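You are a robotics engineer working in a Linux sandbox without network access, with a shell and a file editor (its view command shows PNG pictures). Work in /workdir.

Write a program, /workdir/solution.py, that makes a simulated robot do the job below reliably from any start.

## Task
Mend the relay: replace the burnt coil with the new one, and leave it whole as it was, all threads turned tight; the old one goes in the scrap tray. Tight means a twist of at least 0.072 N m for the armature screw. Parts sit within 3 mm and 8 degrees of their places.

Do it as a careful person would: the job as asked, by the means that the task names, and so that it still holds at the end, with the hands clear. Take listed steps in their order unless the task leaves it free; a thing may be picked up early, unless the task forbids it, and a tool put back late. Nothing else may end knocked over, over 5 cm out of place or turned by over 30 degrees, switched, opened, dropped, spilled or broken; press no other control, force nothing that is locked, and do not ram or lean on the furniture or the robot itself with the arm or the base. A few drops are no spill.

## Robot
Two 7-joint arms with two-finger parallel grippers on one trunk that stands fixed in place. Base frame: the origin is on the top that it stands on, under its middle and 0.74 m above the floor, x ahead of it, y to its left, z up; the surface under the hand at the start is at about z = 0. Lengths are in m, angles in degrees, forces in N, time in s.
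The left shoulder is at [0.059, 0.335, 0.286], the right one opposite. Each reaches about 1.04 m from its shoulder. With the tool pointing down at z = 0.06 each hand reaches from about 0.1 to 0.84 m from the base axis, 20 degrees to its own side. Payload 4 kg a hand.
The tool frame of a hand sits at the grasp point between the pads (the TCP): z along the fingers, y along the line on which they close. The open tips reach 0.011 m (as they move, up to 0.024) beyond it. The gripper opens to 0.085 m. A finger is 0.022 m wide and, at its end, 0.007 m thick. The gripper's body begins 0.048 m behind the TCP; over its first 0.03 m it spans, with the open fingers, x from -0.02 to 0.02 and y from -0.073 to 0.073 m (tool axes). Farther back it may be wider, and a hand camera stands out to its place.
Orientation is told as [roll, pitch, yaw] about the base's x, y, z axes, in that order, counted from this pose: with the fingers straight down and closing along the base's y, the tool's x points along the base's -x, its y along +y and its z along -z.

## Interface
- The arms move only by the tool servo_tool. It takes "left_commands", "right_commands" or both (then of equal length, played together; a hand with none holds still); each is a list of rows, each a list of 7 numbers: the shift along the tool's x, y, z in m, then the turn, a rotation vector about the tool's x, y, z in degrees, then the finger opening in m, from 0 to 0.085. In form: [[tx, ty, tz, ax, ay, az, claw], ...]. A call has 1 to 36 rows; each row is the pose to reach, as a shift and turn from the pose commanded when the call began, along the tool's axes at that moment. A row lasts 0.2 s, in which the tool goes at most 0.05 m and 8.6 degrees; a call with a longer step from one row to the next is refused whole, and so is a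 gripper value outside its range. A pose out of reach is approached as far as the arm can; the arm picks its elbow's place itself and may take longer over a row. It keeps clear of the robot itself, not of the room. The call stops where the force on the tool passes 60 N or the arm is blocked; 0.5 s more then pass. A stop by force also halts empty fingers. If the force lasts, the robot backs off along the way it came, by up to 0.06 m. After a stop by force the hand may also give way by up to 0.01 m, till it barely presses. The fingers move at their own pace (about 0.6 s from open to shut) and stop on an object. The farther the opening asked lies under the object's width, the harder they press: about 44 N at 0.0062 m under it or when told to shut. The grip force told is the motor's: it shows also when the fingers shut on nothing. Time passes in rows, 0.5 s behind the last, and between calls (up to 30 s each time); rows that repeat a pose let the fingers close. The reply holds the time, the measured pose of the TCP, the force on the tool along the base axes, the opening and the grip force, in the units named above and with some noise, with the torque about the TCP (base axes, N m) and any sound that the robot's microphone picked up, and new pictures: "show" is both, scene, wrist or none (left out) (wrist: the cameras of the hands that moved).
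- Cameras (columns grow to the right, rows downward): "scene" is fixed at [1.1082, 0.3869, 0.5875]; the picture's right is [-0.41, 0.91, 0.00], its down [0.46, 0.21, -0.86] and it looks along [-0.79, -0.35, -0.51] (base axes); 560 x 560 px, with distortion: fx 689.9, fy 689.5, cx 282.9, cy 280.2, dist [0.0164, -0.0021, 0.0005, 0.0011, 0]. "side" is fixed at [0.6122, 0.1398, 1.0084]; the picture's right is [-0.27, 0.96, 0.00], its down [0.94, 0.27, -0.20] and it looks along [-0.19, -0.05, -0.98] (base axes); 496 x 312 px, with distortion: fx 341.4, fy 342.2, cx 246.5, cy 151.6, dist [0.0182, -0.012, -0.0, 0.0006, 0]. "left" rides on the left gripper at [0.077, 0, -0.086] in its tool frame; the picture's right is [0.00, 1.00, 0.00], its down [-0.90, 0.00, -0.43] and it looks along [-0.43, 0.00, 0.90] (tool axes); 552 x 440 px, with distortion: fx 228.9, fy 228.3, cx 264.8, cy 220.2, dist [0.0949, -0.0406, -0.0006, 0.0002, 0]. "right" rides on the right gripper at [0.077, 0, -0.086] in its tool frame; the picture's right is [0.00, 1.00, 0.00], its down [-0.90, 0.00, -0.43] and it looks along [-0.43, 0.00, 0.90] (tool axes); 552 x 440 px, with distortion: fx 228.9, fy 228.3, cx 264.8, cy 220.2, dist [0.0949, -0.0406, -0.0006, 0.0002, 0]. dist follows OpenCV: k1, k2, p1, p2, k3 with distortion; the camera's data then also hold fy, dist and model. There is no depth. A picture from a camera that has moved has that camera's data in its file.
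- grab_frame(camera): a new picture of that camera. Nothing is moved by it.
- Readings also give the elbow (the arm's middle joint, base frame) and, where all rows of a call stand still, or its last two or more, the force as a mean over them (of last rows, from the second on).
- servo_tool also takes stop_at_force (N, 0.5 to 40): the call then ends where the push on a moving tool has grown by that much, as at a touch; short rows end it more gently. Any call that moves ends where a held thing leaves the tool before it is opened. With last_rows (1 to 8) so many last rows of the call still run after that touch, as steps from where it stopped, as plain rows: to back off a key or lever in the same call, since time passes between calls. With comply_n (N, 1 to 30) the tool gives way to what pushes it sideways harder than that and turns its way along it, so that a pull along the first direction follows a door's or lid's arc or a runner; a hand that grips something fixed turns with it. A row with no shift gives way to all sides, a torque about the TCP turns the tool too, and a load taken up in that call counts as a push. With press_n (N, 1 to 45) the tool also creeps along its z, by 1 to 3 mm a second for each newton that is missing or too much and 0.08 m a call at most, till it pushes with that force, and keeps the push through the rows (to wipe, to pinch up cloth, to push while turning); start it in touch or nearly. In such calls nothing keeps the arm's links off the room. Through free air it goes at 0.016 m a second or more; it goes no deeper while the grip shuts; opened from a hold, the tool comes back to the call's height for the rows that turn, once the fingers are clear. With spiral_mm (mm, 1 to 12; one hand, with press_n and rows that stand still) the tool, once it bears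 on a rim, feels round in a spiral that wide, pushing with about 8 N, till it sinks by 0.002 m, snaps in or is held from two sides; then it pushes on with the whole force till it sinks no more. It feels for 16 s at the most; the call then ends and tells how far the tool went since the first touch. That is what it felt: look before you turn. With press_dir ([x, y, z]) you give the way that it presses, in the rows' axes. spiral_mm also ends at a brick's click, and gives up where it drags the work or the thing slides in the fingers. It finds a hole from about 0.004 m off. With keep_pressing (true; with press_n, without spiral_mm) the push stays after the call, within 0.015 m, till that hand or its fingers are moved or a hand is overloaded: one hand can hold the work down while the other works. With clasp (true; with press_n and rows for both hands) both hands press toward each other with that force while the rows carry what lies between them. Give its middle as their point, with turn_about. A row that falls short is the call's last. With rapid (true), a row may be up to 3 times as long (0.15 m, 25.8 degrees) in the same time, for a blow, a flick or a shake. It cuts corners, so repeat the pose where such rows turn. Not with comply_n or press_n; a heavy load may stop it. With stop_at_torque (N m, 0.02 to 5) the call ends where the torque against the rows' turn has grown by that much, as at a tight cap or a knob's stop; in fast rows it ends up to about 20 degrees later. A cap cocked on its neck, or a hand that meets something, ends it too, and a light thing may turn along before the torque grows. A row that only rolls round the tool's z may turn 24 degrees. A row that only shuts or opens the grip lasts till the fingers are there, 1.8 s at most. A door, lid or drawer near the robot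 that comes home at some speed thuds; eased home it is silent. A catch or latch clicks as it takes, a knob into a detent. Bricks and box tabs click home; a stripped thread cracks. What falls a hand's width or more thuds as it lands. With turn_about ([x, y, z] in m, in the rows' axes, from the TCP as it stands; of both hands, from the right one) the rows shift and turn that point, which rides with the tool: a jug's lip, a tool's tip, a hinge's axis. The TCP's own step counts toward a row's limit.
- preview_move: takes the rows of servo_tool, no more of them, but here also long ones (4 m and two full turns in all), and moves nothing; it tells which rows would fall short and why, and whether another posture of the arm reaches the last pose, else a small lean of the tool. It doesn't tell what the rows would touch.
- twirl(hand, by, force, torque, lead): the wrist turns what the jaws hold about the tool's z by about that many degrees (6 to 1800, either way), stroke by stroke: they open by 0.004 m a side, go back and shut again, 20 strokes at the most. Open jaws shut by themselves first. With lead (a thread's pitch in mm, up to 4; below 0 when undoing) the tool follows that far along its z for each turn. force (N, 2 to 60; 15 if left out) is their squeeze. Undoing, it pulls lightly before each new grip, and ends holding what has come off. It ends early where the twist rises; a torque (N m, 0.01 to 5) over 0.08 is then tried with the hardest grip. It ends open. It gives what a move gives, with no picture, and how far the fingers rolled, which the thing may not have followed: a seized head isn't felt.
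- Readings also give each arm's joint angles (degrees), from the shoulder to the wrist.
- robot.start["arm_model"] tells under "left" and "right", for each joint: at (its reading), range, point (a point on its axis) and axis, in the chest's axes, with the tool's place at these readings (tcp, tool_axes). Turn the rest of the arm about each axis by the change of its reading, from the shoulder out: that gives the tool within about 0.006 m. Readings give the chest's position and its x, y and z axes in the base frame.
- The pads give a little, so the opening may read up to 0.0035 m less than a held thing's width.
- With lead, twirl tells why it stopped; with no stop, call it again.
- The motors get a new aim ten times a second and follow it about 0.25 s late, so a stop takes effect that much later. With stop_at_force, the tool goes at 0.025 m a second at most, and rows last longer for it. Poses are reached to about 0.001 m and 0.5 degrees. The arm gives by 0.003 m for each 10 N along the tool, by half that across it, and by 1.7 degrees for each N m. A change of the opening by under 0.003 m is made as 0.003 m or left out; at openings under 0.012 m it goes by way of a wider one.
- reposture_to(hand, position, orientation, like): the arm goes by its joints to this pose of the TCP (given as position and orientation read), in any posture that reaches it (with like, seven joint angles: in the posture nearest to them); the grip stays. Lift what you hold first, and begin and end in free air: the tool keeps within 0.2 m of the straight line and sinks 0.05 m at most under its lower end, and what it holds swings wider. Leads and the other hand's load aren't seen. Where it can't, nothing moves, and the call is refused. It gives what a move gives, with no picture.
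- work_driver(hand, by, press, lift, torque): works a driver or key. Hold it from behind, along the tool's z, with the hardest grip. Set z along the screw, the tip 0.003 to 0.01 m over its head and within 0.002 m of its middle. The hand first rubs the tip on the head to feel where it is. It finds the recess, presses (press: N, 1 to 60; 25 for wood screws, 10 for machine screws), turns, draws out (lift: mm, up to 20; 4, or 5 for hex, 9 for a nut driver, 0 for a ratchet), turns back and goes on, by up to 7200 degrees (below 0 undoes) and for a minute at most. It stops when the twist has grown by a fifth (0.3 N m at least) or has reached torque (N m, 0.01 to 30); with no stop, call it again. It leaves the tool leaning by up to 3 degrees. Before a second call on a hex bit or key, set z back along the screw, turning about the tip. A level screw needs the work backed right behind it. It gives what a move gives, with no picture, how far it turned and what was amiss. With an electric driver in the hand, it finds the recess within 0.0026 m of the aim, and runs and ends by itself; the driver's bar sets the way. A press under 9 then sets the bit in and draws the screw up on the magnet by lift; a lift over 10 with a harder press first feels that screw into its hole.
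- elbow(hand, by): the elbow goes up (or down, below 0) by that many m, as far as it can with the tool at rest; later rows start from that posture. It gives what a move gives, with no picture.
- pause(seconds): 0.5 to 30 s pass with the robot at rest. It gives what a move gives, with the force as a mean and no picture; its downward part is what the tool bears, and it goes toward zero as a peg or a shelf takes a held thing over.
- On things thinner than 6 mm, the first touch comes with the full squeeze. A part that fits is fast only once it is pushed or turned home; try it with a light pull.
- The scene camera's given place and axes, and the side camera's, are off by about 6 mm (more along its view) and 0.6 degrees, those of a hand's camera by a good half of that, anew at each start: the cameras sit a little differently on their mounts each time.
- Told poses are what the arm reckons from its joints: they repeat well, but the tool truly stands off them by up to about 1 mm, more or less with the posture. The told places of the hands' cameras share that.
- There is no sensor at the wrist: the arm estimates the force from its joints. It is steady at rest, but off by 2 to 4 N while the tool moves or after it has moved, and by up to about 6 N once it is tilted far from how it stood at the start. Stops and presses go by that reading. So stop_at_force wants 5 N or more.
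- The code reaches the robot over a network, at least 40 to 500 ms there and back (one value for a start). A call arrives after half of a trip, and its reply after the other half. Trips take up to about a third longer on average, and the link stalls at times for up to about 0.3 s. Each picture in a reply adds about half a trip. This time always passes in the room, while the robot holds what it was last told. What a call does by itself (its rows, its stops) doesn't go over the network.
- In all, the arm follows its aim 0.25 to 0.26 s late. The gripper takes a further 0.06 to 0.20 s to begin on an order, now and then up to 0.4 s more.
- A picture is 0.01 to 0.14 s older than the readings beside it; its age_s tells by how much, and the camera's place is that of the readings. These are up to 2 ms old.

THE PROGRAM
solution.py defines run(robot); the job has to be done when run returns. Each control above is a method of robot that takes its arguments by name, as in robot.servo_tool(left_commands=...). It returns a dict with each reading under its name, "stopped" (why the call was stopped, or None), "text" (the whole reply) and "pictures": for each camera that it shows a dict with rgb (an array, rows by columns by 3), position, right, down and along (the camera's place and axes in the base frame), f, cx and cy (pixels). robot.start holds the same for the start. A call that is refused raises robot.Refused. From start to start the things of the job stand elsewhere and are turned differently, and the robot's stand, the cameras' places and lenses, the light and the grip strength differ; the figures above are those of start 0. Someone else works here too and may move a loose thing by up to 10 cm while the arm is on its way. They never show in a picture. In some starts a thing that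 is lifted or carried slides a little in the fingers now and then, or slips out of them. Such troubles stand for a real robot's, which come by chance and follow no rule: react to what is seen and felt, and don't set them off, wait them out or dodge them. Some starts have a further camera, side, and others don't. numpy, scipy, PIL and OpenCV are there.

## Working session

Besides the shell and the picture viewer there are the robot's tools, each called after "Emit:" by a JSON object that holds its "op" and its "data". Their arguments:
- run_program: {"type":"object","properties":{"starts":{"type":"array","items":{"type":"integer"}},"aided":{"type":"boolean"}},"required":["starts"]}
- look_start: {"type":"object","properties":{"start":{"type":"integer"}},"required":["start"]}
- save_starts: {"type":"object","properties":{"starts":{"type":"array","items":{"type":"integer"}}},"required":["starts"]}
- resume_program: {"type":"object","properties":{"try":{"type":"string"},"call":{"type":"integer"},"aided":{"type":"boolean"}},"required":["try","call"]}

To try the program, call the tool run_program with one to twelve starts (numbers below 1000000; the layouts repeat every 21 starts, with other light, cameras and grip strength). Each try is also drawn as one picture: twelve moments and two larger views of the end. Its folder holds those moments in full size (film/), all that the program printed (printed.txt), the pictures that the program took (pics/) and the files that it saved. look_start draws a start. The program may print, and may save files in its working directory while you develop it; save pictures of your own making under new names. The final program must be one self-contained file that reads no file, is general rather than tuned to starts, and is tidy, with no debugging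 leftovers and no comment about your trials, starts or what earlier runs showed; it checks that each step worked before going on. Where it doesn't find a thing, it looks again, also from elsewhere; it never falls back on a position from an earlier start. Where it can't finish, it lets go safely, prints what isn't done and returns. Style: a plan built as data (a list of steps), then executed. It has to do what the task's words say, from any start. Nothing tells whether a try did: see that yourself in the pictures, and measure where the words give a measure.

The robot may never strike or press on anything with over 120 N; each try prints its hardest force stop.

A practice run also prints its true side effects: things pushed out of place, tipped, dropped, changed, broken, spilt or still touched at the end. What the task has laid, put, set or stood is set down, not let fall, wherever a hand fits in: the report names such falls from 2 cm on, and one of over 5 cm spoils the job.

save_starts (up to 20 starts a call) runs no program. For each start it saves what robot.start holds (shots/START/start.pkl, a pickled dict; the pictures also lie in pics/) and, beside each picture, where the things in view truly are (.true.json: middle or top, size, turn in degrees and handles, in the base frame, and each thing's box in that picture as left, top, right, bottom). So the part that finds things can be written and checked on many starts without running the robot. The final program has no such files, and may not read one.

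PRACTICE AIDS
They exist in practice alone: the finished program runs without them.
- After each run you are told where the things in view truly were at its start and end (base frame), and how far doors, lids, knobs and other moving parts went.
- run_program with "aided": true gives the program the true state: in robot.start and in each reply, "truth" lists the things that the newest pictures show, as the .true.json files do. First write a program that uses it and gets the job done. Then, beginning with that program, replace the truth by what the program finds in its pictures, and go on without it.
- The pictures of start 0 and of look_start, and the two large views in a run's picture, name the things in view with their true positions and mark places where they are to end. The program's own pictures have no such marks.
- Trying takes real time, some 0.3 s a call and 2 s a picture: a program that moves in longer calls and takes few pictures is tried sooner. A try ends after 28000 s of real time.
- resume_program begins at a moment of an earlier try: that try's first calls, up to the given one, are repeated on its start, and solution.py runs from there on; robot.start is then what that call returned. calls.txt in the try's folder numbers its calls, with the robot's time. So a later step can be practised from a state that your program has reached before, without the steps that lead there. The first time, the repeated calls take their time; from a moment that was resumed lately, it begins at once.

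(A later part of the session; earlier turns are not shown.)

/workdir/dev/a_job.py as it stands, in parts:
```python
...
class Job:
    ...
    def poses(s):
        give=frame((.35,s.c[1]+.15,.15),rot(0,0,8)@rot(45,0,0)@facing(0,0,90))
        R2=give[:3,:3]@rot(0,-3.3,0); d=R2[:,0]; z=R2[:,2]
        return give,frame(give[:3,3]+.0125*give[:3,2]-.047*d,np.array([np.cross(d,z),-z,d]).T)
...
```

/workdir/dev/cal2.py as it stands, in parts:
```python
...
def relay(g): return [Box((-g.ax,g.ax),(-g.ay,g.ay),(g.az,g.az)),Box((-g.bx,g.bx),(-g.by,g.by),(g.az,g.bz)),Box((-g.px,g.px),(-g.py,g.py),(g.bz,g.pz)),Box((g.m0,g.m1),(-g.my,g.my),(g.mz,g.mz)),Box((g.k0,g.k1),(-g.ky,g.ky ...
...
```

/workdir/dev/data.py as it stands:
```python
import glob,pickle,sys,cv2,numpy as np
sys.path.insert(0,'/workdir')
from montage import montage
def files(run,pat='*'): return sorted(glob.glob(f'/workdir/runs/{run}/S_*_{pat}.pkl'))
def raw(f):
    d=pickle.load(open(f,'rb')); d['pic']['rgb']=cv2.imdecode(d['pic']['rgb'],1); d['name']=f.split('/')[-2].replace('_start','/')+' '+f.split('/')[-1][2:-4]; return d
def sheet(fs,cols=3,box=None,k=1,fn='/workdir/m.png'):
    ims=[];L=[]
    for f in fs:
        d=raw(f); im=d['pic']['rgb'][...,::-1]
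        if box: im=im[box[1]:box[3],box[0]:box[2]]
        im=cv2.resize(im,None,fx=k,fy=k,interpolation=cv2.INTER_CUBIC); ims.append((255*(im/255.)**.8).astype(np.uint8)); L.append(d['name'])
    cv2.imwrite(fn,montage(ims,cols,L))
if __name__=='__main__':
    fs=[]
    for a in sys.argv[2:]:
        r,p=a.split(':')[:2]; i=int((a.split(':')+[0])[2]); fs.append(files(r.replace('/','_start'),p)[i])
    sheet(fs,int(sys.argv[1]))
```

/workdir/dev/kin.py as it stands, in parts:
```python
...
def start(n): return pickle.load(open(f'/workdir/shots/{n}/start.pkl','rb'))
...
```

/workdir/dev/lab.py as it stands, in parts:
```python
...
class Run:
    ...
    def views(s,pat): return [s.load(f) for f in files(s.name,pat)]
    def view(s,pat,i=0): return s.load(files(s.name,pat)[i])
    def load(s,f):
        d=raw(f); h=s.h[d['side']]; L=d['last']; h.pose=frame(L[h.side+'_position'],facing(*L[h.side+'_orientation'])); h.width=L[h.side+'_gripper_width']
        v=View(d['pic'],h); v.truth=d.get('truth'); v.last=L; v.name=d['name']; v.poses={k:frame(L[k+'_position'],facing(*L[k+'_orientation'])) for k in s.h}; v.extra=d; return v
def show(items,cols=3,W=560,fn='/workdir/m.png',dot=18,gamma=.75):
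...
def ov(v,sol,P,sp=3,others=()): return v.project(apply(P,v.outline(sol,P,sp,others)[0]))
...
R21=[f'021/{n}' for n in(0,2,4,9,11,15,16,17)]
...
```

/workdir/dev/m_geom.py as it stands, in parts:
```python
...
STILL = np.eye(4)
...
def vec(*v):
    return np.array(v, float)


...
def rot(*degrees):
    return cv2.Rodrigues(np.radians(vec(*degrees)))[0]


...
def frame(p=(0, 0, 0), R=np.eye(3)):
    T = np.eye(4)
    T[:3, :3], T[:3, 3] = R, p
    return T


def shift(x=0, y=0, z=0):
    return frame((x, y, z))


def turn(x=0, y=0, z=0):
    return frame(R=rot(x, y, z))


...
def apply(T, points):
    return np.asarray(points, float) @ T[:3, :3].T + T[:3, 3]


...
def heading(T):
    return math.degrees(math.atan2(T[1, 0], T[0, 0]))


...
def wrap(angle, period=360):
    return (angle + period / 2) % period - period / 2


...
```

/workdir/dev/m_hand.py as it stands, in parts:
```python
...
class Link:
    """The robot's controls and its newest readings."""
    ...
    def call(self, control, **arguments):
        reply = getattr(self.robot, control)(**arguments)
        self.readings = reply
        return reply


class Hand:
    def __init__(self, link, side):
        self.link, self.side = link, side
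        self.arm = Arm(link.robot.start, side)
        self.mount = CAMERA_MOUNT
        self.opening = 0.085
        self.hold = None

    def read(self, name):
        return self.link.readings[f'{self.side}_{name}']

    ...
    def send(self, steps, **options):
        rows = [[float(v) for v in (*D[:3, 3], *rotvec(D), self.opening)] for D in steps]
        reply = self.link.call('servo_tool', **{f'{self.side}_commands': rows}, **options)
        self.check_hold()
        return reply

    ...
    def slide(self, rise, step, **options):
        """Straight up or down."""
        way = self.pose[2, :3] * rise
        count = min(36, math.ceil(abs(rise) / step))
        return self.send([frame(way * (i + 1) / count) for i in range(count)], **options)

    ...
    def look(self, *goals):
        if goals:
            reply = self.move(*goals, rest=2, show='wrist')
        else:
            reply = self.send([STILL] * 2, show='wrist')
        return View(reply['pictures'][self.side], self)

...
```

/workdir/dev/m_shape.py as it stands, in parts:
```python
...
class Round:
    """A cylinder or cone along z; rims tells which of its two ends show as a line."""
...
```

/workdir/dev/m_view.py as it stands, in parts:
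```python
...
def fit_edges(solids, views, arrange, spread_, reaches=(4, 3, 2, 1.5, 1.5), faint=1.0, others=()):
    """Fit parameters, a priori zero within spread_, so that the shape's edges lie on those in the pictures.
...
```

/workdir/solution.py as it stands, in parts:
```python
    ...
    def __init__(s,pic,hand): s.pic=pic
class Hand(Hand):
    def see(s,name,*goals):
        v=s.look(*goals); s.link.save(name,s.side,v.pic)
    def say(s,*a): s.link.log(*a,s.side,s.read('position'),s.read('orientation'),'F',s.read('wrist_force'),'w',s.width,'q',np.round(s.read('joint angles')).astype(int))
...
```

```bash
cd /workdir; for s in 9 11 17; do echo start $s; grep -h "stroke\|SLIDE" runs/021_start$s/printed.txt | sed 's/ e \[.*L0/ L0/; s/F \[.*//' | cut -c1-120; done; grep -h "tight" runs/021_start{2,4,15,16}/printed.txt | grep -v "stroke [0-9] \|TEXT" | grep "tighten\] tight\|stroke 1[2-9]\|TRUE arm" | sed 's/ e \[.*L0/ L0/' | cut -c1-190
```

```text
start 9
[66 t156 undo] SLIDE cross screwdriver left [102.4 -33.6 213. ] [102.5 -38.  146.6] yaw -120.0 tilt 68 z 0.015
[111 t271 undo] stroke 0 k0 L0.1680 end [ 5.  -3.8 81.6] d 6.0 top 0.084 
[120 t288 undo] stroke 1 k1 L0.1680 end [-0.8 -1.3 82.6] d 53.0 top 0.084 
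[124 t295 undo] SLIDE cross screwdriver left [-0.2  0.7 66.6] [ 0.1  2.2 -0.9] yaw 58.0 tilt 86 z 0.189
[128 t304 undo] stroke 2 k2 L0.1680 end [ 1.7 -3.6 85.5] d 22.0 top 0.084 
[135 t319 undo] stroke 3 k3 L0.1697 end [-0.3 -1.8 81.2] d 161.0 top 0.085 
[139 t331 undo] stroke 4 k3 L0.1697 end [ 0.3 -0.6 81.5] d 179.0 top 0.085 
[146 t346 undo] stroke 5 k3 L0.1697 end [ 0.6 -0.6 82.1] d 179.0 top 0.085 
[149 t352 undo] SLIDE cross screwdriver left [ 0.2 -0.5 62.4] [ 0.3 -1.2 -4.2] yaw 50.0 tilt 86 z 0.197
[153 t362 undo] stroke 6 k3 L0.1697 end [ 2.3 -2.1 80.9] d 86.0 top 0.085 
[161 t378 undo] stroke 7 k3 L0.1647 end [ 3.1 -1.7 86. ] d 72.0 top 0.086 
[168 t393 undo] stroke 8 k3 L0.1647 end [ 3.3 -3.2 86. ] d 60.0 top 0.086 
[175 t408 undo] stroke 9 k4 L0.1647 end [ 2.1 -3.3 86.6] d 102.0 top 0.086 
[182 t423 undo] stroke 10 k4 L0.1647 end [ 1.6 -2.3 86.3] d 53.0 top 0.086 
[189 t439 undo] stroke 11 k5 L0.1647 end [ 0.2 -0.3 83.8] d 160.0 top 0.086 
[197 t455 undo] stroke 12 k5 L0.1647 end [ 0.3  0.  84.2] d 179.0 top 0.087 
[202 t468 undo] stroke 13 k5 L0.1647 end [ 0.5  0.2 84.5] d 180.0 top 0.087 
[209 t483 undo] stroke 14 k5 L0.1647 end [ 0.3 -0.1 85. ] d 179.0 top 0.088 
[214 t496 undo] stroke 15 k5 L0.1647 end [ 0.6  0.4 85.3] d 175.0 top 0.088 
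[218 t508 undo] stroke 16 k5 L0.1647 end [ 0.5  0.1 85.6] d 179.0 top 0.088 
[223 t520 undo] stroke 17 k5 L0.1647 end [ 0.9  0.1 85.9] d 180.0 top 0.089 
[230 t536 undo] stroke 18 k5 L0.1647 end [ 0.7 -0.7 86.1] d 180.0 top 0.089 
[232 t540 undo] SLIDE cross screwdriver left [ 1.9 -0.  57.7] [ 1.7  0.5 -4.7] yaw 56.0 tilt 87 z 0.198
[237 t551 undo] stroke 19 k5 L0.1600 end [ 1.7 -2.  89.2] d 80.0 top 0.089 
start 11
[81 t212 undo] stroke 0 k0 L0.1695 end [-0.4  1.1 80.7] d 156.0 top 0.084 
[90 t232 undo] stroke 1 k0 L0.1695 end [-0.2  0.9 81.4] d 179.0 top 0.085 
[95 t247 undo] stroke 2 k0 L0.1695 end [-0.1  1.  81.8] d 180.0 top 0.085 
[99 t260 undo] stroke 3 k0 L0.1695 end [-0.2  0.5 81.9] d 180.0 top 0.086 
[104 t275 undo] stroke 4 k0 L0.1695 end [ 0.1  0.9 82.4] d 179.0 top 0.086 
[111 t292 undo] stroke 5 k0 L0.1695 end [ 0.1  0.7 82.8] d 180.0 top 0.086 
[113 t298 undo] SLIDE cross screwdriver left [-1.6  3.5 64. ] [-1.3 -0.5 -2.7] yaw 149.0 tilt 87 z 0.193
[118 t310 undo] stroke 6 k0 L0.1663 end [ 0.5  1.5 83.6] d 180.0 top 0.087 
[126 t329 undo] stroke 7 k0 L0.1663 end [ 0.3  1.1 84. ] d 179.0 top 0.087 
[130 t342 undo] stroke 8 k0 L0.1663 end [ 0.2  0.9 84.2] d 180.0 top 0.088 
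[137 t360 undo] stroke 9 k0 L0.1663 end [-0.   0.7 84.6] d 179.0 top 0.088 
[144 t377 undo] stroke 10 k0 L0.1663 end [-0.   0.6 85.1] d 179.0 top 0.088 
[151 t395 undo] stroke 11 k0 L0.1663 end [ 0.1  0.6 85.3] d 180.0 top 0.089 
[157 t411 undo] stroke 12 k0 L0.1663 end [ 0.2  0.1 85.5] d 180.0 top 0.089 
[165 t430 undo] stroke 13 k0 L0.1663 end [ 0.3  0.  85.4] d 179.0 top 0.089 
[167 t435 undo] SLIDE cross screwdriver left [-0.4  3.9 61.8] [ 1.2  0.5 -2.2] yaw 157.0 tilt 87 z 0.195
[172 t447 undo] stroke 14 k0 L0.1641 end [ 0.3  0.4 86. ] d 181.0 top 0.089 
[195 t503 undo] SLIDE cross screwdriver right [17.5 -0.8  9.6] [-0.8 -0.3 -2. ] yaw -13.0 tilt 1 z 0.016
[254 t633 stage] SLIDE coil left [-25.   87.1 111.4] [-17.   86.8  95.7] yaw 108.0 tilt 89 z 0.027
start 17
[74 t197 undo] stroke 0 k0 L0.1680 end [ 0.6  0.5 81.4] d 65.0 top 0.084 
[80 t212 undo] stroke 1 k0 L0.1680 end [ 0.4 -0.3 81.5] d 97.0 top 0.084 
[88 t231 undo] stroke 2 k0 L0.1680 end [ 0.2  0.2 81.8] d 179.0 top 0.085 
[95 t248 undo] stroke 3 k0 L0.1680 end [-1.3 -0.3 85.3] d 162.0 top 0.085 
[99 t260 undo] stroke 4 k0 L0.1680 end [ 0.3  0.3 82.4] d 109.0 top 0.085 
[106 t277 undo] stroke 5 k0 L0.1680 end [-0.1  0.5 82.7] d 179.0 top 0.086 
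[111 t292 undo] stroke 6 k0 L0.1680 end [ 0.   0.4 83.4] d 179.0 top 0.086 
[119 t310 undo] stroke 7 k0 L0.1680 end [ 0.7  0.8 84.7] d 162.0 top 0.086 
[125 t326 undo] stroke 8 k0 L0.1680 end [ 0.4  0.7 83.7] d 111.0 top 0.087 
[131 t341 undo] stroke 9 k0 L0.1680 end [ 0.8  0.9 85. ] d 99.0 top 0.087 
[138 t358 undo] stroke 10 k0 L0.1680 end [ 0.5  0.6 84.2] d 170.0 top 0.087 
[145 t375 undo] stroke 11 k0 L0.1680 end [ 0.6  0.5 84.3] d 91.0 top 0.088 
[153 t394 undo] stroke 12 k0 L0.1680 end [ 0.2  0.5 84.7] d 179.0 top 0.088 
[161 t412 undo] stroke 13 k0 L0.1680 end [ 0.3  0.6 85. ] d 179.0 top 0.088 
[165 t425 undo] stroke 14 k0 L0.1680 end [ 0.3  0.2 85.5] d 179.0 top 0.089 
[206 t521 armature_off] SLIDE relay armature left [ 5.1  0.9 27.2] [-0.8  0.3  8.5] yaw -180.0 tilt 25 z 0.097
[207 t523 armature_off] SLIDE relay armature left [ 20.6 -64.6  44.6] [ 15.5 -65.5  17.4] yaw 179.0 tilt 0 z 0.084
[225 t566 armature_off] SLIDE relay armature left [ 5.5  0.3 26. ] [-0.4  0.2  7.5] yaw 179.0 tilt 24 z 0.097
[226 t568 armature_off] SLIDE relay armature left [ 6.1 -2.1 31.1] [ 0.6 -2.5  5.1] yaw -154.0 tilt 27 z 0.097
[376 t939 tighten] tight [-0.33, -0.2, -0.09] -3.4000000000000004
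[376 t939 tighten] TRUE armature screw [0.475, 0.07, 0.081] 93.0 0
[419 t982 tighten] stroke 12 k0 L0.1696 end [ 1.3  0.5 80.2] d 36.0 top 0.084 F [0.7, 0.1, 0.3] Tz -0.12 0.02 stopped in row 10 (left hand): the torque grew by the amount asked; the commande
[420 t984 tighten] tight [-0.07, 0.03, 0.01] 25.999999999999993
[420 t984 tighten] TRUE armature screw [0.525, 0.12, 0.077] -52.0 0
[429 t1072 tighten] stroke 12 k0 L0.1699 end [ 0.  -0.5 80.7] d 123.0 top 0.084 F [-0.1, -0.1, 0.0] Tz 0.14 0.08 stopped in row 21 (left hand): the torque grew by the amount asked; the comma
[430 t1074 tighten] tight [0.2, 0.11, 0.06] -61.70000000000002
[430 t1074 tighten] TRUE armature screw [0.475, 0.12, 0.077] -49.0 0
[437 t963 tighten] stroke 12 k0 L0.1695 end [-0.4 -0.1 80.3] d 89.0 top 0.084 F [-0.7, -1.4, 3.9] Tz 0.15 0.22 
[442 t975 tighten] stroke 13 k0 L0.1695 end [-0.1 -0.2 80.4] d 38.0 top 0.084 F [0.4, -2.7, 2.0] Tz 0.18 0.17 stopped in row 21 (left hand): the torque grew by the amount asked; the commande
[443 t976 tighten] tight [0.33, 0.06, 0.15] -67.09999999999998
[443 t976 tighten] TRUE armature screw [0.475, 0.07, 0.077] -144.0 0
```

```bash
cd /workdir; cat > /tmp/s3.py <<'E'
from lab import *
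def held(x): 
    tip=vec(0,0,.168)+x[:3]; return frame(tip,rot(x[3],x[4],0))
items=[]
for n in R21:
    r=Run(n); Q=r.relay['left']; off=r.relay['right'][:3,3]-Q[:3,3]; out=[]
    for p in('over','hover0','seated0','hover12','seated12'):
        for v in r.views(p)[:1]:
            D=v.tool@held(np.zeros(5))
            x,sh=fit_edges(BASE+TOP[:2],[v],lambda x,v:shift(*x)@Q,[.002,.002,0],others=[(BLADE+HANDLE,D),(TOP[2:],Q)]); out+=[p,(x[:2]*1e3).round(1)]
    print(n,*out)
    for k in range(len(files(r.name,'tip-90'))):
        V=[r.view(p,k-len(files(r.name,'tip-90'))) for p in('tip0','tip90','tip-90')]
        sol=BLADE[:2]+[Round(2.8,(-20,-15.4),rims=(False,True))]
        x,sh=fit_edges(sol,V,lambda x,v:frame(off+x[5:])@v.poses['left']@held(x),[.003,.003,.004,0,0,.0007,.0007,.0007],(7,5,4,3,2,1.5,1.5))
        v=r.view('ltip',k-len(files(r.name,'tip-90')))
        y,s2=fit_edges(BLADE+HANDLE[:2],[v],lambda y,v:v.tool@held(y+[0,0,x[2],0,0]),[.003,.003,0,2,2])
        y2,s3=fit_edges(BLADE+HANDLE[:2],[v],lambda y,v:v.tool@held(y),[.003,.003,.004,2,2])
        print('    right',x[:3]*1e3,'left',y[:2]*1e3,y[3:],round(s2,2),'free',y2[:3]*1e3,y2[3:])
        if len(items)<4: items.append((v,[ov(v,BLADE+HANDLE[:2],v.tool@held(y+[0,0,x[2],0,0]),4)],None))
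r=Run('021/4')
for p in('over','hover0','seated0','hover12'):
    v=r.view(p); items.append((v,[],[225,140,305,260]))
show(items,4,520,dot=12)
E
./py /tmp/s3.py
```

```text
021/0
021/2 over [-0.1 -0.3] hover0 [0.2 0.2] seated0 [0.2 0.2] hover12 [-0.  -0.4] seated12 [0.1 0.3]
    right [ 0.6  -0.32 -0.98] left [-0.54  1.1 ] [-0.76 -0.35] 0.64 free [-0.65  1.09 -0.05] [-0.75 -0.2 ]
    right [-1.59 -0.06 -0.99] left [ 0.17 -0.05] [-0.19  0.87] 0.56 free [-0.18 -0.12  0.74] [-0.07  0.92]
021/4 over [0.3 0. ] hover0 [ 0.3 -0.4] seated0 [0.7 0.7] hover12 [-0.1 -0.8] seated12 [ 0.1 -0.2]
    right [ 0.42  1.01 -0.83] left [-1.16  1.97] [-0.93 -0.15] 0.67 free [-1.39  1.42  0.  ] [-0.55 -0.05]
    right [-0.08  0.31  0.69] left [0.03 0.69] [-0.41  0.51] 0.55 free [-0.37  0.7  -0.21] [-0.45  0.17]
021/9 over [ 0.3 -0.2] hover0 [ 0.1 -0.2] seated0 [0.  0.7] hover12 [-0.1 -0.3] seated12 [-0.1  0.5]
    right [-0.42  0.81  0.72] left [-0.02  1.84] [-1.01  0.19] 0.75 free [ 0.11  1.85 -0.06] [-1.02  0.09]
    right [-2.19 -1.15  1.42] left [ 1.66 -1.05] [ 0.4  -0.48] 0.67 free [ 1.87 -0.96  0.17] [ 0.31 -0.62]
021/11 over [-0.1  0.3] hover0 [-0.1  0.2] seated0 [0.1 0.8] hover12 [0.2 0.2] seated12 [-0.   0.4]
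    right [-0.93  0.69  0.94] left [-0.17  2.03] [-0.92  0.35] 0.74 free [-0.37  1.66  0.58] [-0.42  0.36]
021/15 over [-0.  -0.1] hover0 [-0.2 -0.5] seated0 [0.8 0.8] hover12 [ 0.2 -0.9] seated12 [0.9 0.4]
    right [-1.01  0.08 -0.58] left [-0.6   1.49] [-0.75  0.03] 0.61 free [-0.65  1.48  0.39] [-0.75  0.2 ]
    right [-1.56  1.32  0.74] left [0.05 1.31] [-0.51  0.61] 0.62 free [ 0.4   1.28 -0.51] [-0.52  0.49]
021/16 over [-0.1 -0.3] hover0 [ 0.4 -0.3] seated0 [0.3 0.4] hover12 [ 0.2 -0.9] seated12 [0.1 0.3]
    right [ 0.41 -0.15  0.16] left [-0.81  1.21] [-0.81 -0.02] 0.56 free [-0.82  1.15  0.08] [-0.7  -0.12]
    right [-0.6   0.08  1.27] left [0.86 0.01] [-0.16  0.52] 0.56 free [ 0.85 -0.03  0.77] [-0.16  0.44]
021/17 over [ 0.3 -0.7] hover0 [ 0.4 -0.4] seated0 [-0.3  0.4] hover12 [ 0.2 -0.1] seated12 [-0.3  0.5]
    right [-1.64 -0.33 -0.03] left [0.35 0.06] [-0.28  0.79] 0.78 free [ 0.39  0.06 -0.17] [-0.27  0.78]
```

View /workdir/m.png

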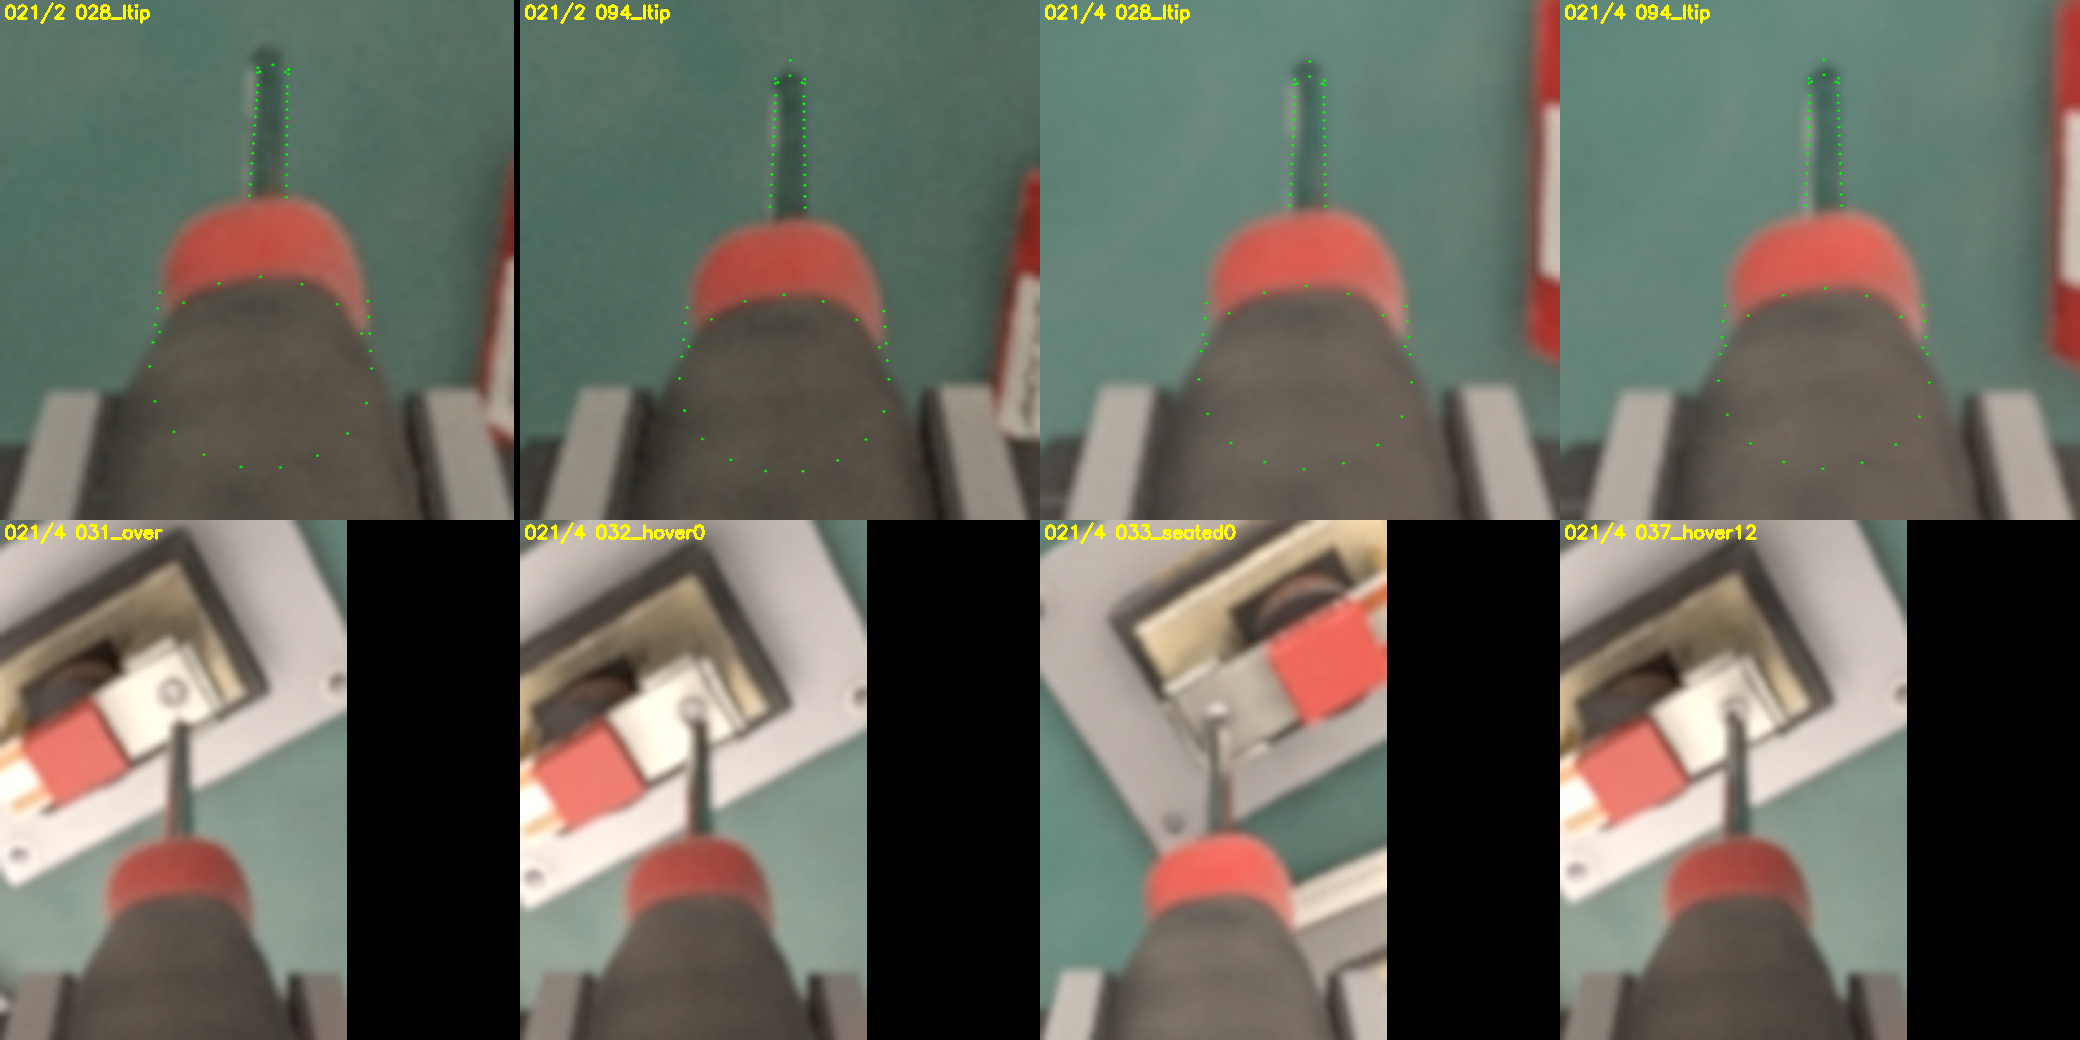

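```bash
cd /workdir; grep -h -o "heard[^]]*" runs/*/printed.txt | sort | uniq -c | sort -rn | head; grep -h "tighten\] stroke" runs/021_start2/printed.txt | sed 's/ e \[.*L0/ L0/' | cut -c1-260; grep -h "tighten\] stroke 1[0-9]" runs/021_start{15,16}/printed.txt | sed 's/ e \[.*L0/ L0/' | cut -c1-160; grep -h "TEXT" runs/021_start16/printed.txt | cut -c1-260 | tail -8; grep -l work_driver runs/*/solution.py
```

```text
     12 heard: pop'
      4 heard: snap'
      2 heard: thud', 'stopped (left hand): the held thing left the tool; the commanded pose is now the measured one'
      1 heard: thud'
[355 t886 tighten] stroke 0 k0 L0.1680 end [-0.8 -1.4 85.3] d 179.0 top 0.088 F [-0.6, -0.2, 5.2] Tz -0.06 -0.2 
[364 t907 tighten] stroke 1 k0 L0.1680 end [-0.4 -1.  84.9] d 180.0 top 0.088 F [-1.7, 0.8, 4.9] Tz -0.14 0.0 
[370 t924 tighten] stroke 2 k0 L0.1680 end [-0.5 -1.1 84.3] d 180.0 top 0.088 F [-1.7, -0.6, 7.1] Tz -0.12 0.01 
[375 t938 tighten] stroke 3 k0 L0.1680 end [ 1.1 -0.3 84.2] d 69.0 top 0.087 F [-0.5, 2.4, -0.3] Tz -0.26 -0.06 stopped in row 15 (left hand): the torque grew by the amount asked; the commanded pose is 
[416 t1037 tighten] stroke 10 k0 L0.1699 end [-0.4 -0.5 81.2] d 180.0 top 0.085 F [-0.3, 0.9, 3.7] Tz -0.05 0.15 
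[421 t1054 tighten] stroke 11 k0 L0.1699 end [-0.5 -0.6 80.8] d 180.0 top 0.084 F [-1.4, 0.6, 3.5] Tz 0.02 0.11 
[429 t1072 tighten] stroke 12 k0 L0.1699 end [ 0.  -0.5 80.7] d 123.0 top 0.084 F [-0.1, -0.1, 0.0] Tz 0.14 0.08 stopped in row 21 (left hand): the torque grew 
[422 t931 tighten] stroke 10 k0 L0.1695 end [-0.  -0.2 80.9] d 97.0 top 0.085 F [0.0, -1.2, 3.3] Tz 0.12 0.12 
[429 t946 tighten] stroke 11 k0 L0.1695 end [-0.3 -0.2 80.5] d 172.0 top 0.084 F [-1.1, -1.6, 6.2] Tz 0.07 0.22 
[437 t963 tighten] stroke 12 k0 L0.1695 end [-0.4 -0.1 80.3] d 89.0 top 0.084 F [-0.7, -1.4, 3.9] Tz 0.15 0.22 
[442 t975 tighten] stroke 13 k0 L0.1695 end [-0.1 -0.2 80.4] d 38.0 top 0.084 F [0.4, -2.7, 2.0] Tz 0.18 0.17 stopped in row 21 (left hand): the torque grew by 
[21 t52 cover_off] TEXT ['heard: pop']
[494 t1072 cover_on] TEXT ['heard: snap']
runs/005_start0/solution.py
runs/007_start0/solution.py
```

```bash
cd /workdir; for r in $(grep -l "stop_at_torque\|torque=" runs/0{0,1}*/solution.py runs/020*/solution.py | xargs -n1 dirname); do echo == $r; grep -i "torque\|tight\|twist\|Tz" $r/printed.txt | cut -c1-230 | tail -7; done 2>/dev/null | tail -60
```

```text
== runs/018_start0
start 123.0 off [ 0.3 -3.6 65.7] 87 z 0.2587 yaw 0.0 w 0.0296 F [1.4, -0.5, -0.7] Tz 0.1 scr 0.077 -180.0 
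== runs/020_start0
[254 t657.2 undo] stroke 23 k1 settle 3 0.5 L0.1929 touch [-0.9  0.9 86.7] end [ 1.4  1.3 85.1] d 179.0 top 0.089 F [1.8, 1.8, 4.8] Tz -0.11 q [-80.0, -5.0] 
[274 t716.4 undo] over driver right [0.4562, 0.0326, 0.1656] [0.1, -0.1, -61.1] F [0.9, -2.6, 0.2] Tz -0.01 w 0.0851 q [9.1, 65.8, -85.5, 78.0, 65.5, 90.9, 32.6] el [0.438, -0.281, 0.464]
[284 t752.0 undo] over driver right [0.5536, 0.0897, 0.1674] [0.0, 0.0, 18.0] F [-0.6, -2.8, -0.2] Tz -0.03 w 0.0847 q [21.6, 68.8, -75.5, 45.5, 65.0, 95.0, 132.6] el [0.426, -0.1957, 0.4441]
[289 t761.2 undo] grip cross screwdriver right [0.5539, 0.0889, 0.0263] [0.1, -0.3, 18.2] F [0.1, -0.9, 2.4] Tz 0.06 w 0.0278 q [18.6, 78.9, -72.3, 55.6, 70.9, 81.9, 127.1] el [0.453, -0.2081, 0.373]
[290 t763.1 undo] lifted right [0.5541, 0.0883, 0.0347] [0.1, -0.2, 18.1] F [0.0, -1.8, 0.1] Tz -0.17 w 0.0278 q [18.5, 78.2, -72.5, 55.3, 70.3, 82.5, 127.4] el [0.4519, -0.2092, 0.3778]
[295 t781.0 undo] give right [0.2902, 0.11, 0.1901] [0.2, -45.3, 109.8] F [-0.8, -2.5, -1.6] Tz -0.23 w 0.0278 q [-1.0, 42.2, -57.9, 114.0, -18.3, 21.1, -96.5] el [0.3381, -0.3431, 0.6009]
[296 t782.5 undo] pre take left [0.4158, 0.2311, 0.2835] [-9.6, -2.6, 5.5] F [2.1, 0.1, 1.1] Tz -0.03 w 0.05 q [-171.0, -6.6, -174.4, 105.0, -10.8, 64.8, 175.5] el [0.105, 0.3041, 0.7038]
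== runs/020_start16
[196 t411.2 undo] stroke 16 k5 settle 3 0.5 L0.1678 touch [-1.1 -0.5 85.8] end [ 1.4  0.3 86. ] d 180.0 top 0.089 F [0.9, -1.9, 5.7] Tz 0.04 q [-85.4, -5.6] 
[206 t433.1 undo] stroke 17 k5 settle 3 0.4 L0.1678 touch [-0.6 -0.3 87. ] end [ 0.9  0.7 86.3] d 94.0 top 0.089 F [-0.4, -1.4, 6.7] Tz -0.02 q [-85.0, -5.1] 
[216 t455.4 undo] stroke 18 k5 settle 3 0.4 L0.1680 touch [-0.7  0.2 86. ] end [ 1.   0.6 85.8] d 180.0 top 0.089 F [0.0, -1.6, 5.7] Tz 0.09 q [-85.0, -5.2] 
[229 t482.0 undo] stroke 20 k6 settle 1 0.3 L0.1682 touch [-0.  -0.3 88.8] end [-2.2 -0.8 86.7] d 128.0 top 0.089 F [-0.6, -3.4, 5.1] Tz -0.1 q [-85.7, -5.9] 
[237 t498.4 undo] offer left [0.3157, 0.1478, 0.2166] [-41.4, 0.1, 19.9] F [-0.3, -2.4, 1.2] Tz -0.22 w 0.0291 q [-116.1, -40.9, -70.4, 142.8, -66.1, 97.7, -119.9] el [0.1742, 0.074, 0.5999]
[241 t508.5 undo] back right [0.3298, 0.1099, 0.1899] [-0.2, -45.1, 110.3] F [1.4, 0.1, -0.1] Tz 0.52 w 0.0272 q [-121.7, -35.7, -140.0, 108.5, -76.2, 71.3, -47.0] el [0.1769, -0.1088, 0.625]
[247 t521.3 undo] down 0.1309 False right [0.269, 0.1285, 0.1569] [-11.3, -28.0, 133.1] F [1.5, -0.4, 0.2] Tz 0.38 w 0.0272 q [-104.1, -33.6, -137.9, 108.9, -66.7, 56.0, -44.9] el [0.1021, -0.0969, 0.634]
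```

```bash
cd /workdir; sed -n '425,434p' runs/021_start15/calls.txt | cut -c1-200; cat > dev/x_tq.py <<'E'
def run(robot):
    k=Link(robot); L=Hand(k,'left'); L.opening=0; S='armature screw'; tip=[0,0,.17]
    def go(n,deg,tq,press=6):
        y0=heading(L.pose); a0=k.truth[S]['yaw'] if S in k.truth else 0
        rep=L.send([STILL]*4+[turn(z=deg*j) for j in range(1,n+1)],press_n=press,turn_about=tip,**({'stop_at_torque':tq} if tq else {}))
        t1=L.read('wrist_torque')[2]; k.call('pause',seconds=.6)
        print(n,deg,tq,press,'hand',round(wrap(y0-heading(L.pose)),1),'screw',round(wrap(a0-k.truth[S]['yaw']),1),'z',round(apply(L.pose,tip)[2]*1e3,1),'Tz',t1,L.read('wrist_torque')[2],'F',L.read('wrist_force')[2],(rep['stopped'] or '')[:18],flush=True)
    def again():
        L.slide(.008,.003); L.send([turn(z=-20*j) for j in range(1,10)]+[turn(z=-179.9)]); L.slide(-.003,.003)
    L.look()
    go(10,2,.15); go(10,2,.2); go(10,2,.25); again(); go(30,4,.2); go(10,2,.3); go(10,2,.3); again(); go(22,8,.3); again(); go(22,8,None); again(); go(22,8,None,12); again(); go(22,8,None,20)
E
sed -i 's/^class Hand(Hand):/class Hand(Hand):/' dev/a_log.py; cat dev/m_geom.py dev/m_hand.py dev/a_log.py dev/x_tq.py > solution.py; sed -i "s/self.arm = Arm(link.robot.start, side)/self.arm = Arm(link.robot.start, side) if 'arm_model' in link.robot.start else None/" solution.py
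```

```text
425 1061.9 s servo_tool
426 1063.3 s servo_tool
427 1064.7 s servo_tool
428 1065.9 s servo_tool
429 1072.1 s servo_tool
430 1073.5 s pause
431 1074.8 s servo_tool
432 1076.5 s servo_tool
433 1078.1 s servo_tool
434 1079.4 s servo_tool
```

Emit:
{"op": "resume_program", "data": {"try": "021_start15", "call": 431, "aided": true}}

```text
start 15: the program crashed; ended at 1075 s after 0 calls; force stops 0; side effects: relay driver is still touched; picture: runs/022_start15/film.png
truly, at the start (base frame, m): coil middle [0.794, 0.16, 0.029], turned -53.0 degrees; relay armature middle [0.502, 0.12, 0.084], turned 180.0 degrees; armature screw middle [0.475, 0.12, 0.077], turned 180.0 degrees; relay cover middle [0.5, 0.12, 0.06], turned 180.0 degrees; burnt coil middle [0.506, 0.12, 0.053], turned 180.0 degrees; scrap tray top [0.325, 0.039, 0.004], turned -172.0 degrees; leaflet middle [0.447, -0.178, 0.133], turned 176.0 degrees; cross screwdriver middle [0.294, 0.24, 0.015], turned -35.0 degrees; scrap tray middle [0.325, 0.039, 0.015], turned -172.0 degrees
truly, at the end (base frame, m): coil middle [0.506, 0.12, 0.053], turned 0.0 degrees; relay armature middle [0.502, 0.12, 0.083], turned 180.0 degrees; armature screw middle [0.475, 0.12, 0.077], turned -49.0 degrees; relay cover middle [0.569, 0.32, 0.036], turned 180.0 degrees; burnt coil middle [0.34, 0.042, 0.025], turned -172.0 degrees; scrap tray top [0.325, 0.039, 0.004], turned -172.0 degrees; cross screwdriver middle [0.472, 0.117, 0.183], turned -151.0 degrees; scrap tray middle [0.325, 0.039, 0.015], turned -172.0 degrees; leaflet middle [0.447, -0.178, 0.133], turned 176.0 degrees; kitting board middle [0.746, 0.146, 0.008], turned -161.0 degrees
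Traceback (most recent call last):
  File "solution.py", line 312, in run
    k=Link(robot); L=Hand(k,'left'); L.opening=0; S='armature screw'; tip=[0,0,.17]
                     ~~~~^^^^^^^^^^
  File "solution.py", line 157, in __init__
    self.mount = CAMERA_MOUNT
                 ^^^^^^^^^^^^
NameError: name 'CAMERA_MOUNT' is not defined
```

```bash
cd /workdir; (cat dev/m_geom.py dev/m_hand.py dev/a_log.py; sed -n 1,3p dev/a_job.py; cat dev/x_tq.py) > solution.py; sed -i "s/self.arm = Arm(link.robot.start, side)/self.arm = Arm(link.robot.start, side) if 'arm_model' in link.robot.start else None/" solution.py; grep -n "CAMERA_MOUNT\|^class View" solution.py; tail -3 dev/a_log.py | cut -c1-100; python -c "import solution"
```

```text
157:        self.mount = CAMERA_MOUNT
311:CAMERA_MOUNT=frame((.077,0,-.086),Rotation.from_matrix(np.array([[0,1,0],[-.903,0,-.43],[-.43,0,.903]]).T).as_matrix())
312:class View:
    def save(s,name,side,pic):
        pic=dict(pic); s.n+=1; pic['rgb']=cv2.imencode('.png',pic['rgb'])[1]
        pickle.dump(dict(pic=pic,side=side,last={k:v for k,v in s.readings.items() if k not in('pict
```

Emit:
{"op": "resume_program", "data": {"try": "021_start15", "call": 431, "aided": true}}

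```text
start 15: the program ran to its end; ended at 1158 s after 36 calls; force stops 0; side effects: relay driver is still touched; picture: runs/023_start15/film.png
truly, at the start (base frame, m): coil middle [0.794, 0.16, 0.029], turned -53.0 degrees; relay armature middle [0.502, 0.12, 0.084], turned 180.0 degrees; armature screw middle [0.475, 0.12, 0.077], turned 180.0 degrees; relay cover middle [0.5, 0.12, 0.06], turned 180.0 degrees; burnt coil middle [0.506, 0.12, 0.053], turned 180.0 degrees; scrap tray top [0.325, 0.039, 0.004], turned -172.0 degrees; leaflet middle [0.447, -0.178, 0.133], turned 176.0 degrees; cross screwdriver middle [0.294, 0.24, 0.015], turned -35.0 degrees; scrap tray middle [0.325, 0.039, 0.015], turned -172.0 degrees
truly, at the end (base frame, m): coil middle [0.506, 0.12, 0.053], turned 0.0 degrees; relay armature middle [0.502, 0.12, 0.083], turned 180.0 degrees; armature screw middle [0.475, 0.12, 0.077], turned -59.0 degrees; relay cover middle [0.569, 0.32, 0.036], turned 180.0 degrees; burnt coil middle [0.34, 0.042, 0.025], turned -172.0 degrees; scrap tray top [0.325, 0.039, 0.004], turned -172.0 degrees; cross screwdriver middle [0.479, 0.124, 0.182], turned -50.0 degrees; scrap tray middle [0.325, 0.039, 0.015], turned -172.0 degrees; leaflet middle [0.447, -0.178, 0.133], turned 176.0 degrees; kitting board middle [0.746, 0.146, 0.008], turned -161.0 degrees
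cross screwdriver [0.481 0.12  0.192] -> [0.48  0.12  0.188] yaw 34.0 tilt 87
[11 t1095 ] MOVED cross screwdriver [0.48  0.12  0.188] -> [0.48  0.121 0.183] yaw 40.0 tilt 87
30 4 0.2 6 hand 1.3 screw 2.0 z 80.4 Tz 0.22 0.21 F -0.2 stopped in row 6 (
10 2 0.3 6 hand 2.2 screw 2.0 z 80.5 Tz 0.16 0.15 F -0.4 stopped in row 7 (
10 2 0.3 6 hand 1.7 screw 1.0 z 80.5 Tz 0.08 0.07 F -0.8 stopped in row 7 (
[17 t1105 ] MOVED cross screwdriver [0.48  0.121 0.183] -> [0.481 0.121 0.192] yaw 31.0 tilt 88
[18 t1108 ] MOVED cross screwdriver [0.481 0.121 0.192] -> [0.475 0.126 0.191] yaw 139.0 tilt 87
[18 t1108 ] TEXT ['left hand out of reach, approached as far as the arm can: row 6 (row 6: joint 6, 7 at its end (1 is at the shoulder); short by 0.002 m and 21.0 degrees)']
[19 t1109 ] MOVED cross screwdriver [0.475 0.126 0.191] -> [0.475 0.126 0.187] yaw 138.0 tilt 87
[20 t1115 ] MOVED cross screwdriver [0.475 0.126 0.187] -> [0.479 0.121 0.186] yaw -73.0 tilt 87
22 8 0.3 6 hand 175.7 screw 0.0 z 83.3 Tz 0.05 0.05 F 5.9 
[22 t1118 ] MOVED cross screwdriver [0.479 0.121 0.186] -> [0.478 0.119 0.191] yaw -77.0 tilt 87
[23 t1121 ] MOVED cross screwdriver [0.478 0.119 0.191] -> [0.474 0.126 0.19 ] yaw 138.0 tilt 86
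[23 t1121 ] TEXT ['left hand out of reach, approached as far as the arm can: row 9 (row 9: joint 6, 7 at its end (1 is at the shoulder); short by 0.001 m and 4.0 degrees)']
[25 t1129 ] MOVED cross screwdriver [0.474 0.126 0.19 ] -> [0.479 0.12  0.186] yaw -68.0 tilt 87
22 8 None 6 hand 175.6 screw 0.0 z 83.5 Tz 0.06 0.06 F 5.1 
[27 t1132 ] MOVED cross screwdriver [0.479 0.12  0.186] -> [0.477 0.119 0.191] yaw -73.0 tilt 87
[28 t1135 ] MOVED cross screwdriver [0.477 0.119 0.191] -> [0.474 0.127 0.191] yaw 136.0 tilt 86
[28 t1135 ] TEXT ['left hand out of reach, approached as far as the arm can: row 9 (row 9: joint 6, 7 at its end (1 is at the shoulder); short by 0.001 m and 4.0 degrees)']
[30 t1142 ] MOVED cross screwdriver [0.474 0.127 0.191] -> [0.479 0.122 0.186] yaw -58.0 tilt 87
22 8 None 12 hand 175.9 screw 0.0 z 83.4 Tz 0.16 0.13 F 11.6 
[33 t1149 ] MOVED cross screwdriver [0.479 0.122 0.186] -> [0.474 0.128 0.188] yaw 140.0 tilt 87
[33 t1149 ] TEXT ['left hand out of reach, approached as far as the arm can: row 9 (row 9: joint 6, 7 at its end (1 is at the shoulder); short by 0.001 m and 4.0 degrees)']
[35 t1156 ] MOVED cross screwdriver [0.474 0.128 0.188] -> [0.479 0.124 0.182] yaw -52.0 tilt 87
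22 8 None 20 hand 175.7 screw 0.0 z 78.9 Tz 0.1 0.08 F 20.5
```

```bash
cd /workdir; grep -v "MOVED\|out of reach" runs/023_start15/printed.txt
```

```text
10 2 0.15 6 hand 2.1 screw 2.0 z 80.5 Tz 0.04 0.04 F 0.0 stopped in row 7 (
10 2 0.2 6 hand 1.7 screw 1.0 z 80.5 Tz 0.08 0.08 F -0.7 stopped in row 7 (
10 2 0.25 6 hand 1.5 screw 2.0 z 80.5 Tz 0.14 0.14 F -1.1 stopped in row 7 (
30 4 0.2 6 hand 1.3 screw 2.0 z 80.4 Tz 0.22 0.21 F -0.2 stopped in row 6 (
10 2 0.3 6 hand 2.2 screw 2.0 z 80.5 Tz 0.16 0.15 F -0.4 stopped in row 7 (
10 2 0.3 6 hand 1.7 screw 1.0 z 80.5 Tz 0.08 0.07 F -0.8 stopped in row 7 (
22 8 0.3 6 hand 175.7 screw 0.0 z 83.3 Tz 0.05 0.05 F 5.9 
22 8 None 6 hand 175.6 screw 0.0 z 83.5 Tz 0.06 0.06 F 5.1 
22 8 None 12 hand 175.9 screw 0.0 z 83.4 Tz 0.16 0.13 F 11.6 
22 8 None 20 hand 175.7 screw 0.0 z 78.9 Tz 0.1 0.08 F 20.5 
```

```bash
cd /workdir; cat dev/cal.py; cat > /tmp/lay.py <<'E'
import json,glob,pickle,numpy as np
for n in range(20):
    T={}
    for f in glob.glob(f'/workdir/shots/{n}/**/*.true.json',recursive=True):
        d=json.load(open(f)); d=d['things'] if isinstance(d,dict) else d
        for t in d:
            if 'centre' in t: T[t['name']]=t
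    g=lambda k:(lambda t:f"{t['centre'][0]:.2f},{t['centre'][1]:5.2f},{t['yaw']:5.0f}")(T[k]) if k in T else '      -        '
    print(f'{n:2d}','rel',g('relay cover')[:10],'drv',g('cross screwdriver'),'tray',g('scrap tray'),'coil',g('coil'),T['coil']['centre'][2],T['coil']['tilt'],'brd',g('kitting board'),'leaf',g('leaflet'))
d=pickle.load(open('/workdir/shots/3/start.pkl','rb')); print({k:v for k,v in d['pictures']['left'].items() if k!='rgb'})
E
python /tmp/lay.py
```

```text
from lab import *
items=[]
for n in R21:
    r=Run(n,False); out={}
    for side,pat in(('left','cal?'),('right','rcal?')):
        V=r.views(pat); c=tc(V[0],OLD)-[.006,0,.053]; P=flat(c[0]+.002,c[1]-.002); h=r.h[side]; t=time.time()
        for it in range(2):
            f=lambda x,v: v.pose@inv(nudge(x[6:]))@inv(v.pose)@P@nudge(x[:6])
            x,sh=fit_edges(BASE+TOP[:2],V,f,[.005,.005,.001,.1,.1,2,.004,.004,.004,.4,.4,.4],(6,5,4,3,2) if it==0 else (2,1.5,1.5),others=[(TOP[2:],P)])
            P=P@nudge(x[:6]); h.mount=h.mount@nudge(x[6:])
        out[side]=(h.mount,P); D=inv(NOM)@h.mount
        print(n,side,round(sh,2),'relay',(P[:3,3]-c)*1e3,rotvec(P),'mount',(h.mount-NOM)[:3,3]*1e3,rotvec(D),round(time.time()-t,1))
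        if n=='021/4': items+=[(v,[ov(v,BASE+TOP[:2],P,3,[(TOP[2:],P)])],None) for v in V[1:4]]
    pickle.dump(out,open(f'/workdir/runs/{r.name}/cal.pkl','wb'))
show(items)
 0 rel 0.45, 0.07 drv 0.23, 0.13,    0 tray 0.22,-0.03,  161 coil 0.71, 0.01, -149 0.029 0 brd       -         leaf 0.41,-0.25, -177
 1 rel 0.50, 0.07 drv 0.19, 0.20,  -14 tray 0.18, 0.01,  171 coil 0.71, 0.10,  120 0.029 0 brd       -         leaf 0.40,-0.20,  170
 2 rel 0.50, 0.07 drv 0.23, 0.05,   -6 tray 0.24,-0.06, -178 coil 0.68, 0.17,   48 0.021 0 brd 0.78, 0.03,  180 leaf 0.59,-0.19, -177
 3 rel 0.55, 0.07 drv 0.24, 0.08,  -11 tray 0.28,-0.04,  174 coil 0.82, 0.22, -122 0.029 0 brd       -         leaf 0.65,-0.18, -161
 4 rel 0.55, 0.12 drv 0.33, 0.17,  -36 tray 0.31,-0.01, -167 coil 0.86, 0.26,  140 0.024 16 brd       -         leaf 0.67,-0.08,  176
 5 rel 0.50, 0.12 drv       -         tray 0.23,-0.01, -163 coil 0.69, 0.15,   61 0.029 0 brd       -         leaf 0.63,-0.15,  163
 6 rel 0.55, 0.07 drv 0.31, 0.21,   15 tray 0.23, 0.01, -170 coil 0.69, 0.05, -112 0.021 0 brd       -         leaf 0.44,-0.23, -168
 7 rel 0.50, 0.07 drv 0.23, 0.20,  -25 tray 0.33,-0.00,  169 coil 0.84, 0.18, -175 0.021 0 brd       -         leaf 0.46,-0.24, -166
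 8 rel 0.50, 0.07 drv 0.31, 0.22,  -34 tray 0.24,-0.04,  150 coil 0.76, 0.20,   30 0.024 16 brd       -         leaf 0.57,-0.24, -166
 9 rel 0.40, 0.07 drv 0.17, 0.13,  -12 tray 0.14, 0.00,  166 coil 0.79, 0.26,  -97 0.021 0 brd       -         leaf 0.41,-0.24, -165
10 rel 0.50, 0.07 drv 0.29, 0.16,   32 tray 0.20,-0.07,  177 coil 0.65,-0.00,   -1 0.029 0 brd       -         leaf 0.49,-0.23,  177
11 rel 0.55, 0.12 drv 0.22, 0.20,  -14 tray 0.37, 0.05,  170 coil 0.88, 0.13,  -85 0.029 0 brd       -         leaf 0.47,-0.14, -178
12 rel 0.45, 0.07 drv 0.20, 0.11,   11 tray 0.14, 0.00, -175 coil 0.75, 0.17,  152 0.029 0 brd 0.66, 0.10,  170 leaf 0.40,-0.19,  173
13 rel 0.50, 0.07 drv 0.31, 0.14,   29 tray 0.19,-0.03, -167 coil 0.59, 0.08, -111 0.024 16 brd       -         leaf 0.48,-0.24,  170
14 rel 0.50, 0.07 drv 0.15, 0.17,   24 tray 0.29,-0.02, -164 coil 0.62, 0.08,   51 0.021 0 brd       -         leaf 0.46,-0.23, -175
15 rel 0.50, 0.12 drv 0.29, 0.24,  -35 tray 0.33, 0.04, -172 coil 0.79, 0.16,  -53 0.029 0 brd       -         leaf 0.45,-0.18,  176
16 rel 0.50, 0.07 drv 0.17, 0.16,  -10 tray 0.26,-0.06,  175 coil 0.93, 0.06, -133 0.021 0 brd       -         leaf 0.54,-0.25,  176
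17 rel 0.40, 0.07 drv       -         tray 0.18,-0.12, -178 coil 0.81, 0.11, -122 0.024 16 brd       -         leaf 0.53,-0.21, -178
18 rel 0.55, 0.07 drv 0.29, 0.16,  -17 tray 0.22, 0.01,  174 coil 0.83, 0.06,  -95 0.029 0 brd       -         leaf 0.45,-0.20,  179
19 rel 0.50, 0.07 drv       -         tray 0.25, 0.01, -172 coil 0.81, 0.04,  101 0.029 0 brd       -         leaf 0.48,-0.22, -179
{'position': array([0.3976, 0.265 , 0.4145]), 'right': array([0.0023, 1.    , 0.0021]), 'down': array([ 0.9032, -0.0031,  0.4292]), 'along': array([ 4.292e-01,  9.000e-04, -9.032e-01]), 'f': 228.9, 'cx': 264.8, 'cy': 220.2, 'fy': 228.3, 'dist': array([ 0.0949, -0.0406, -0.0006,  0.0002,  0.    ]), 'model': 'radial', 'age_s': 0.037}
```

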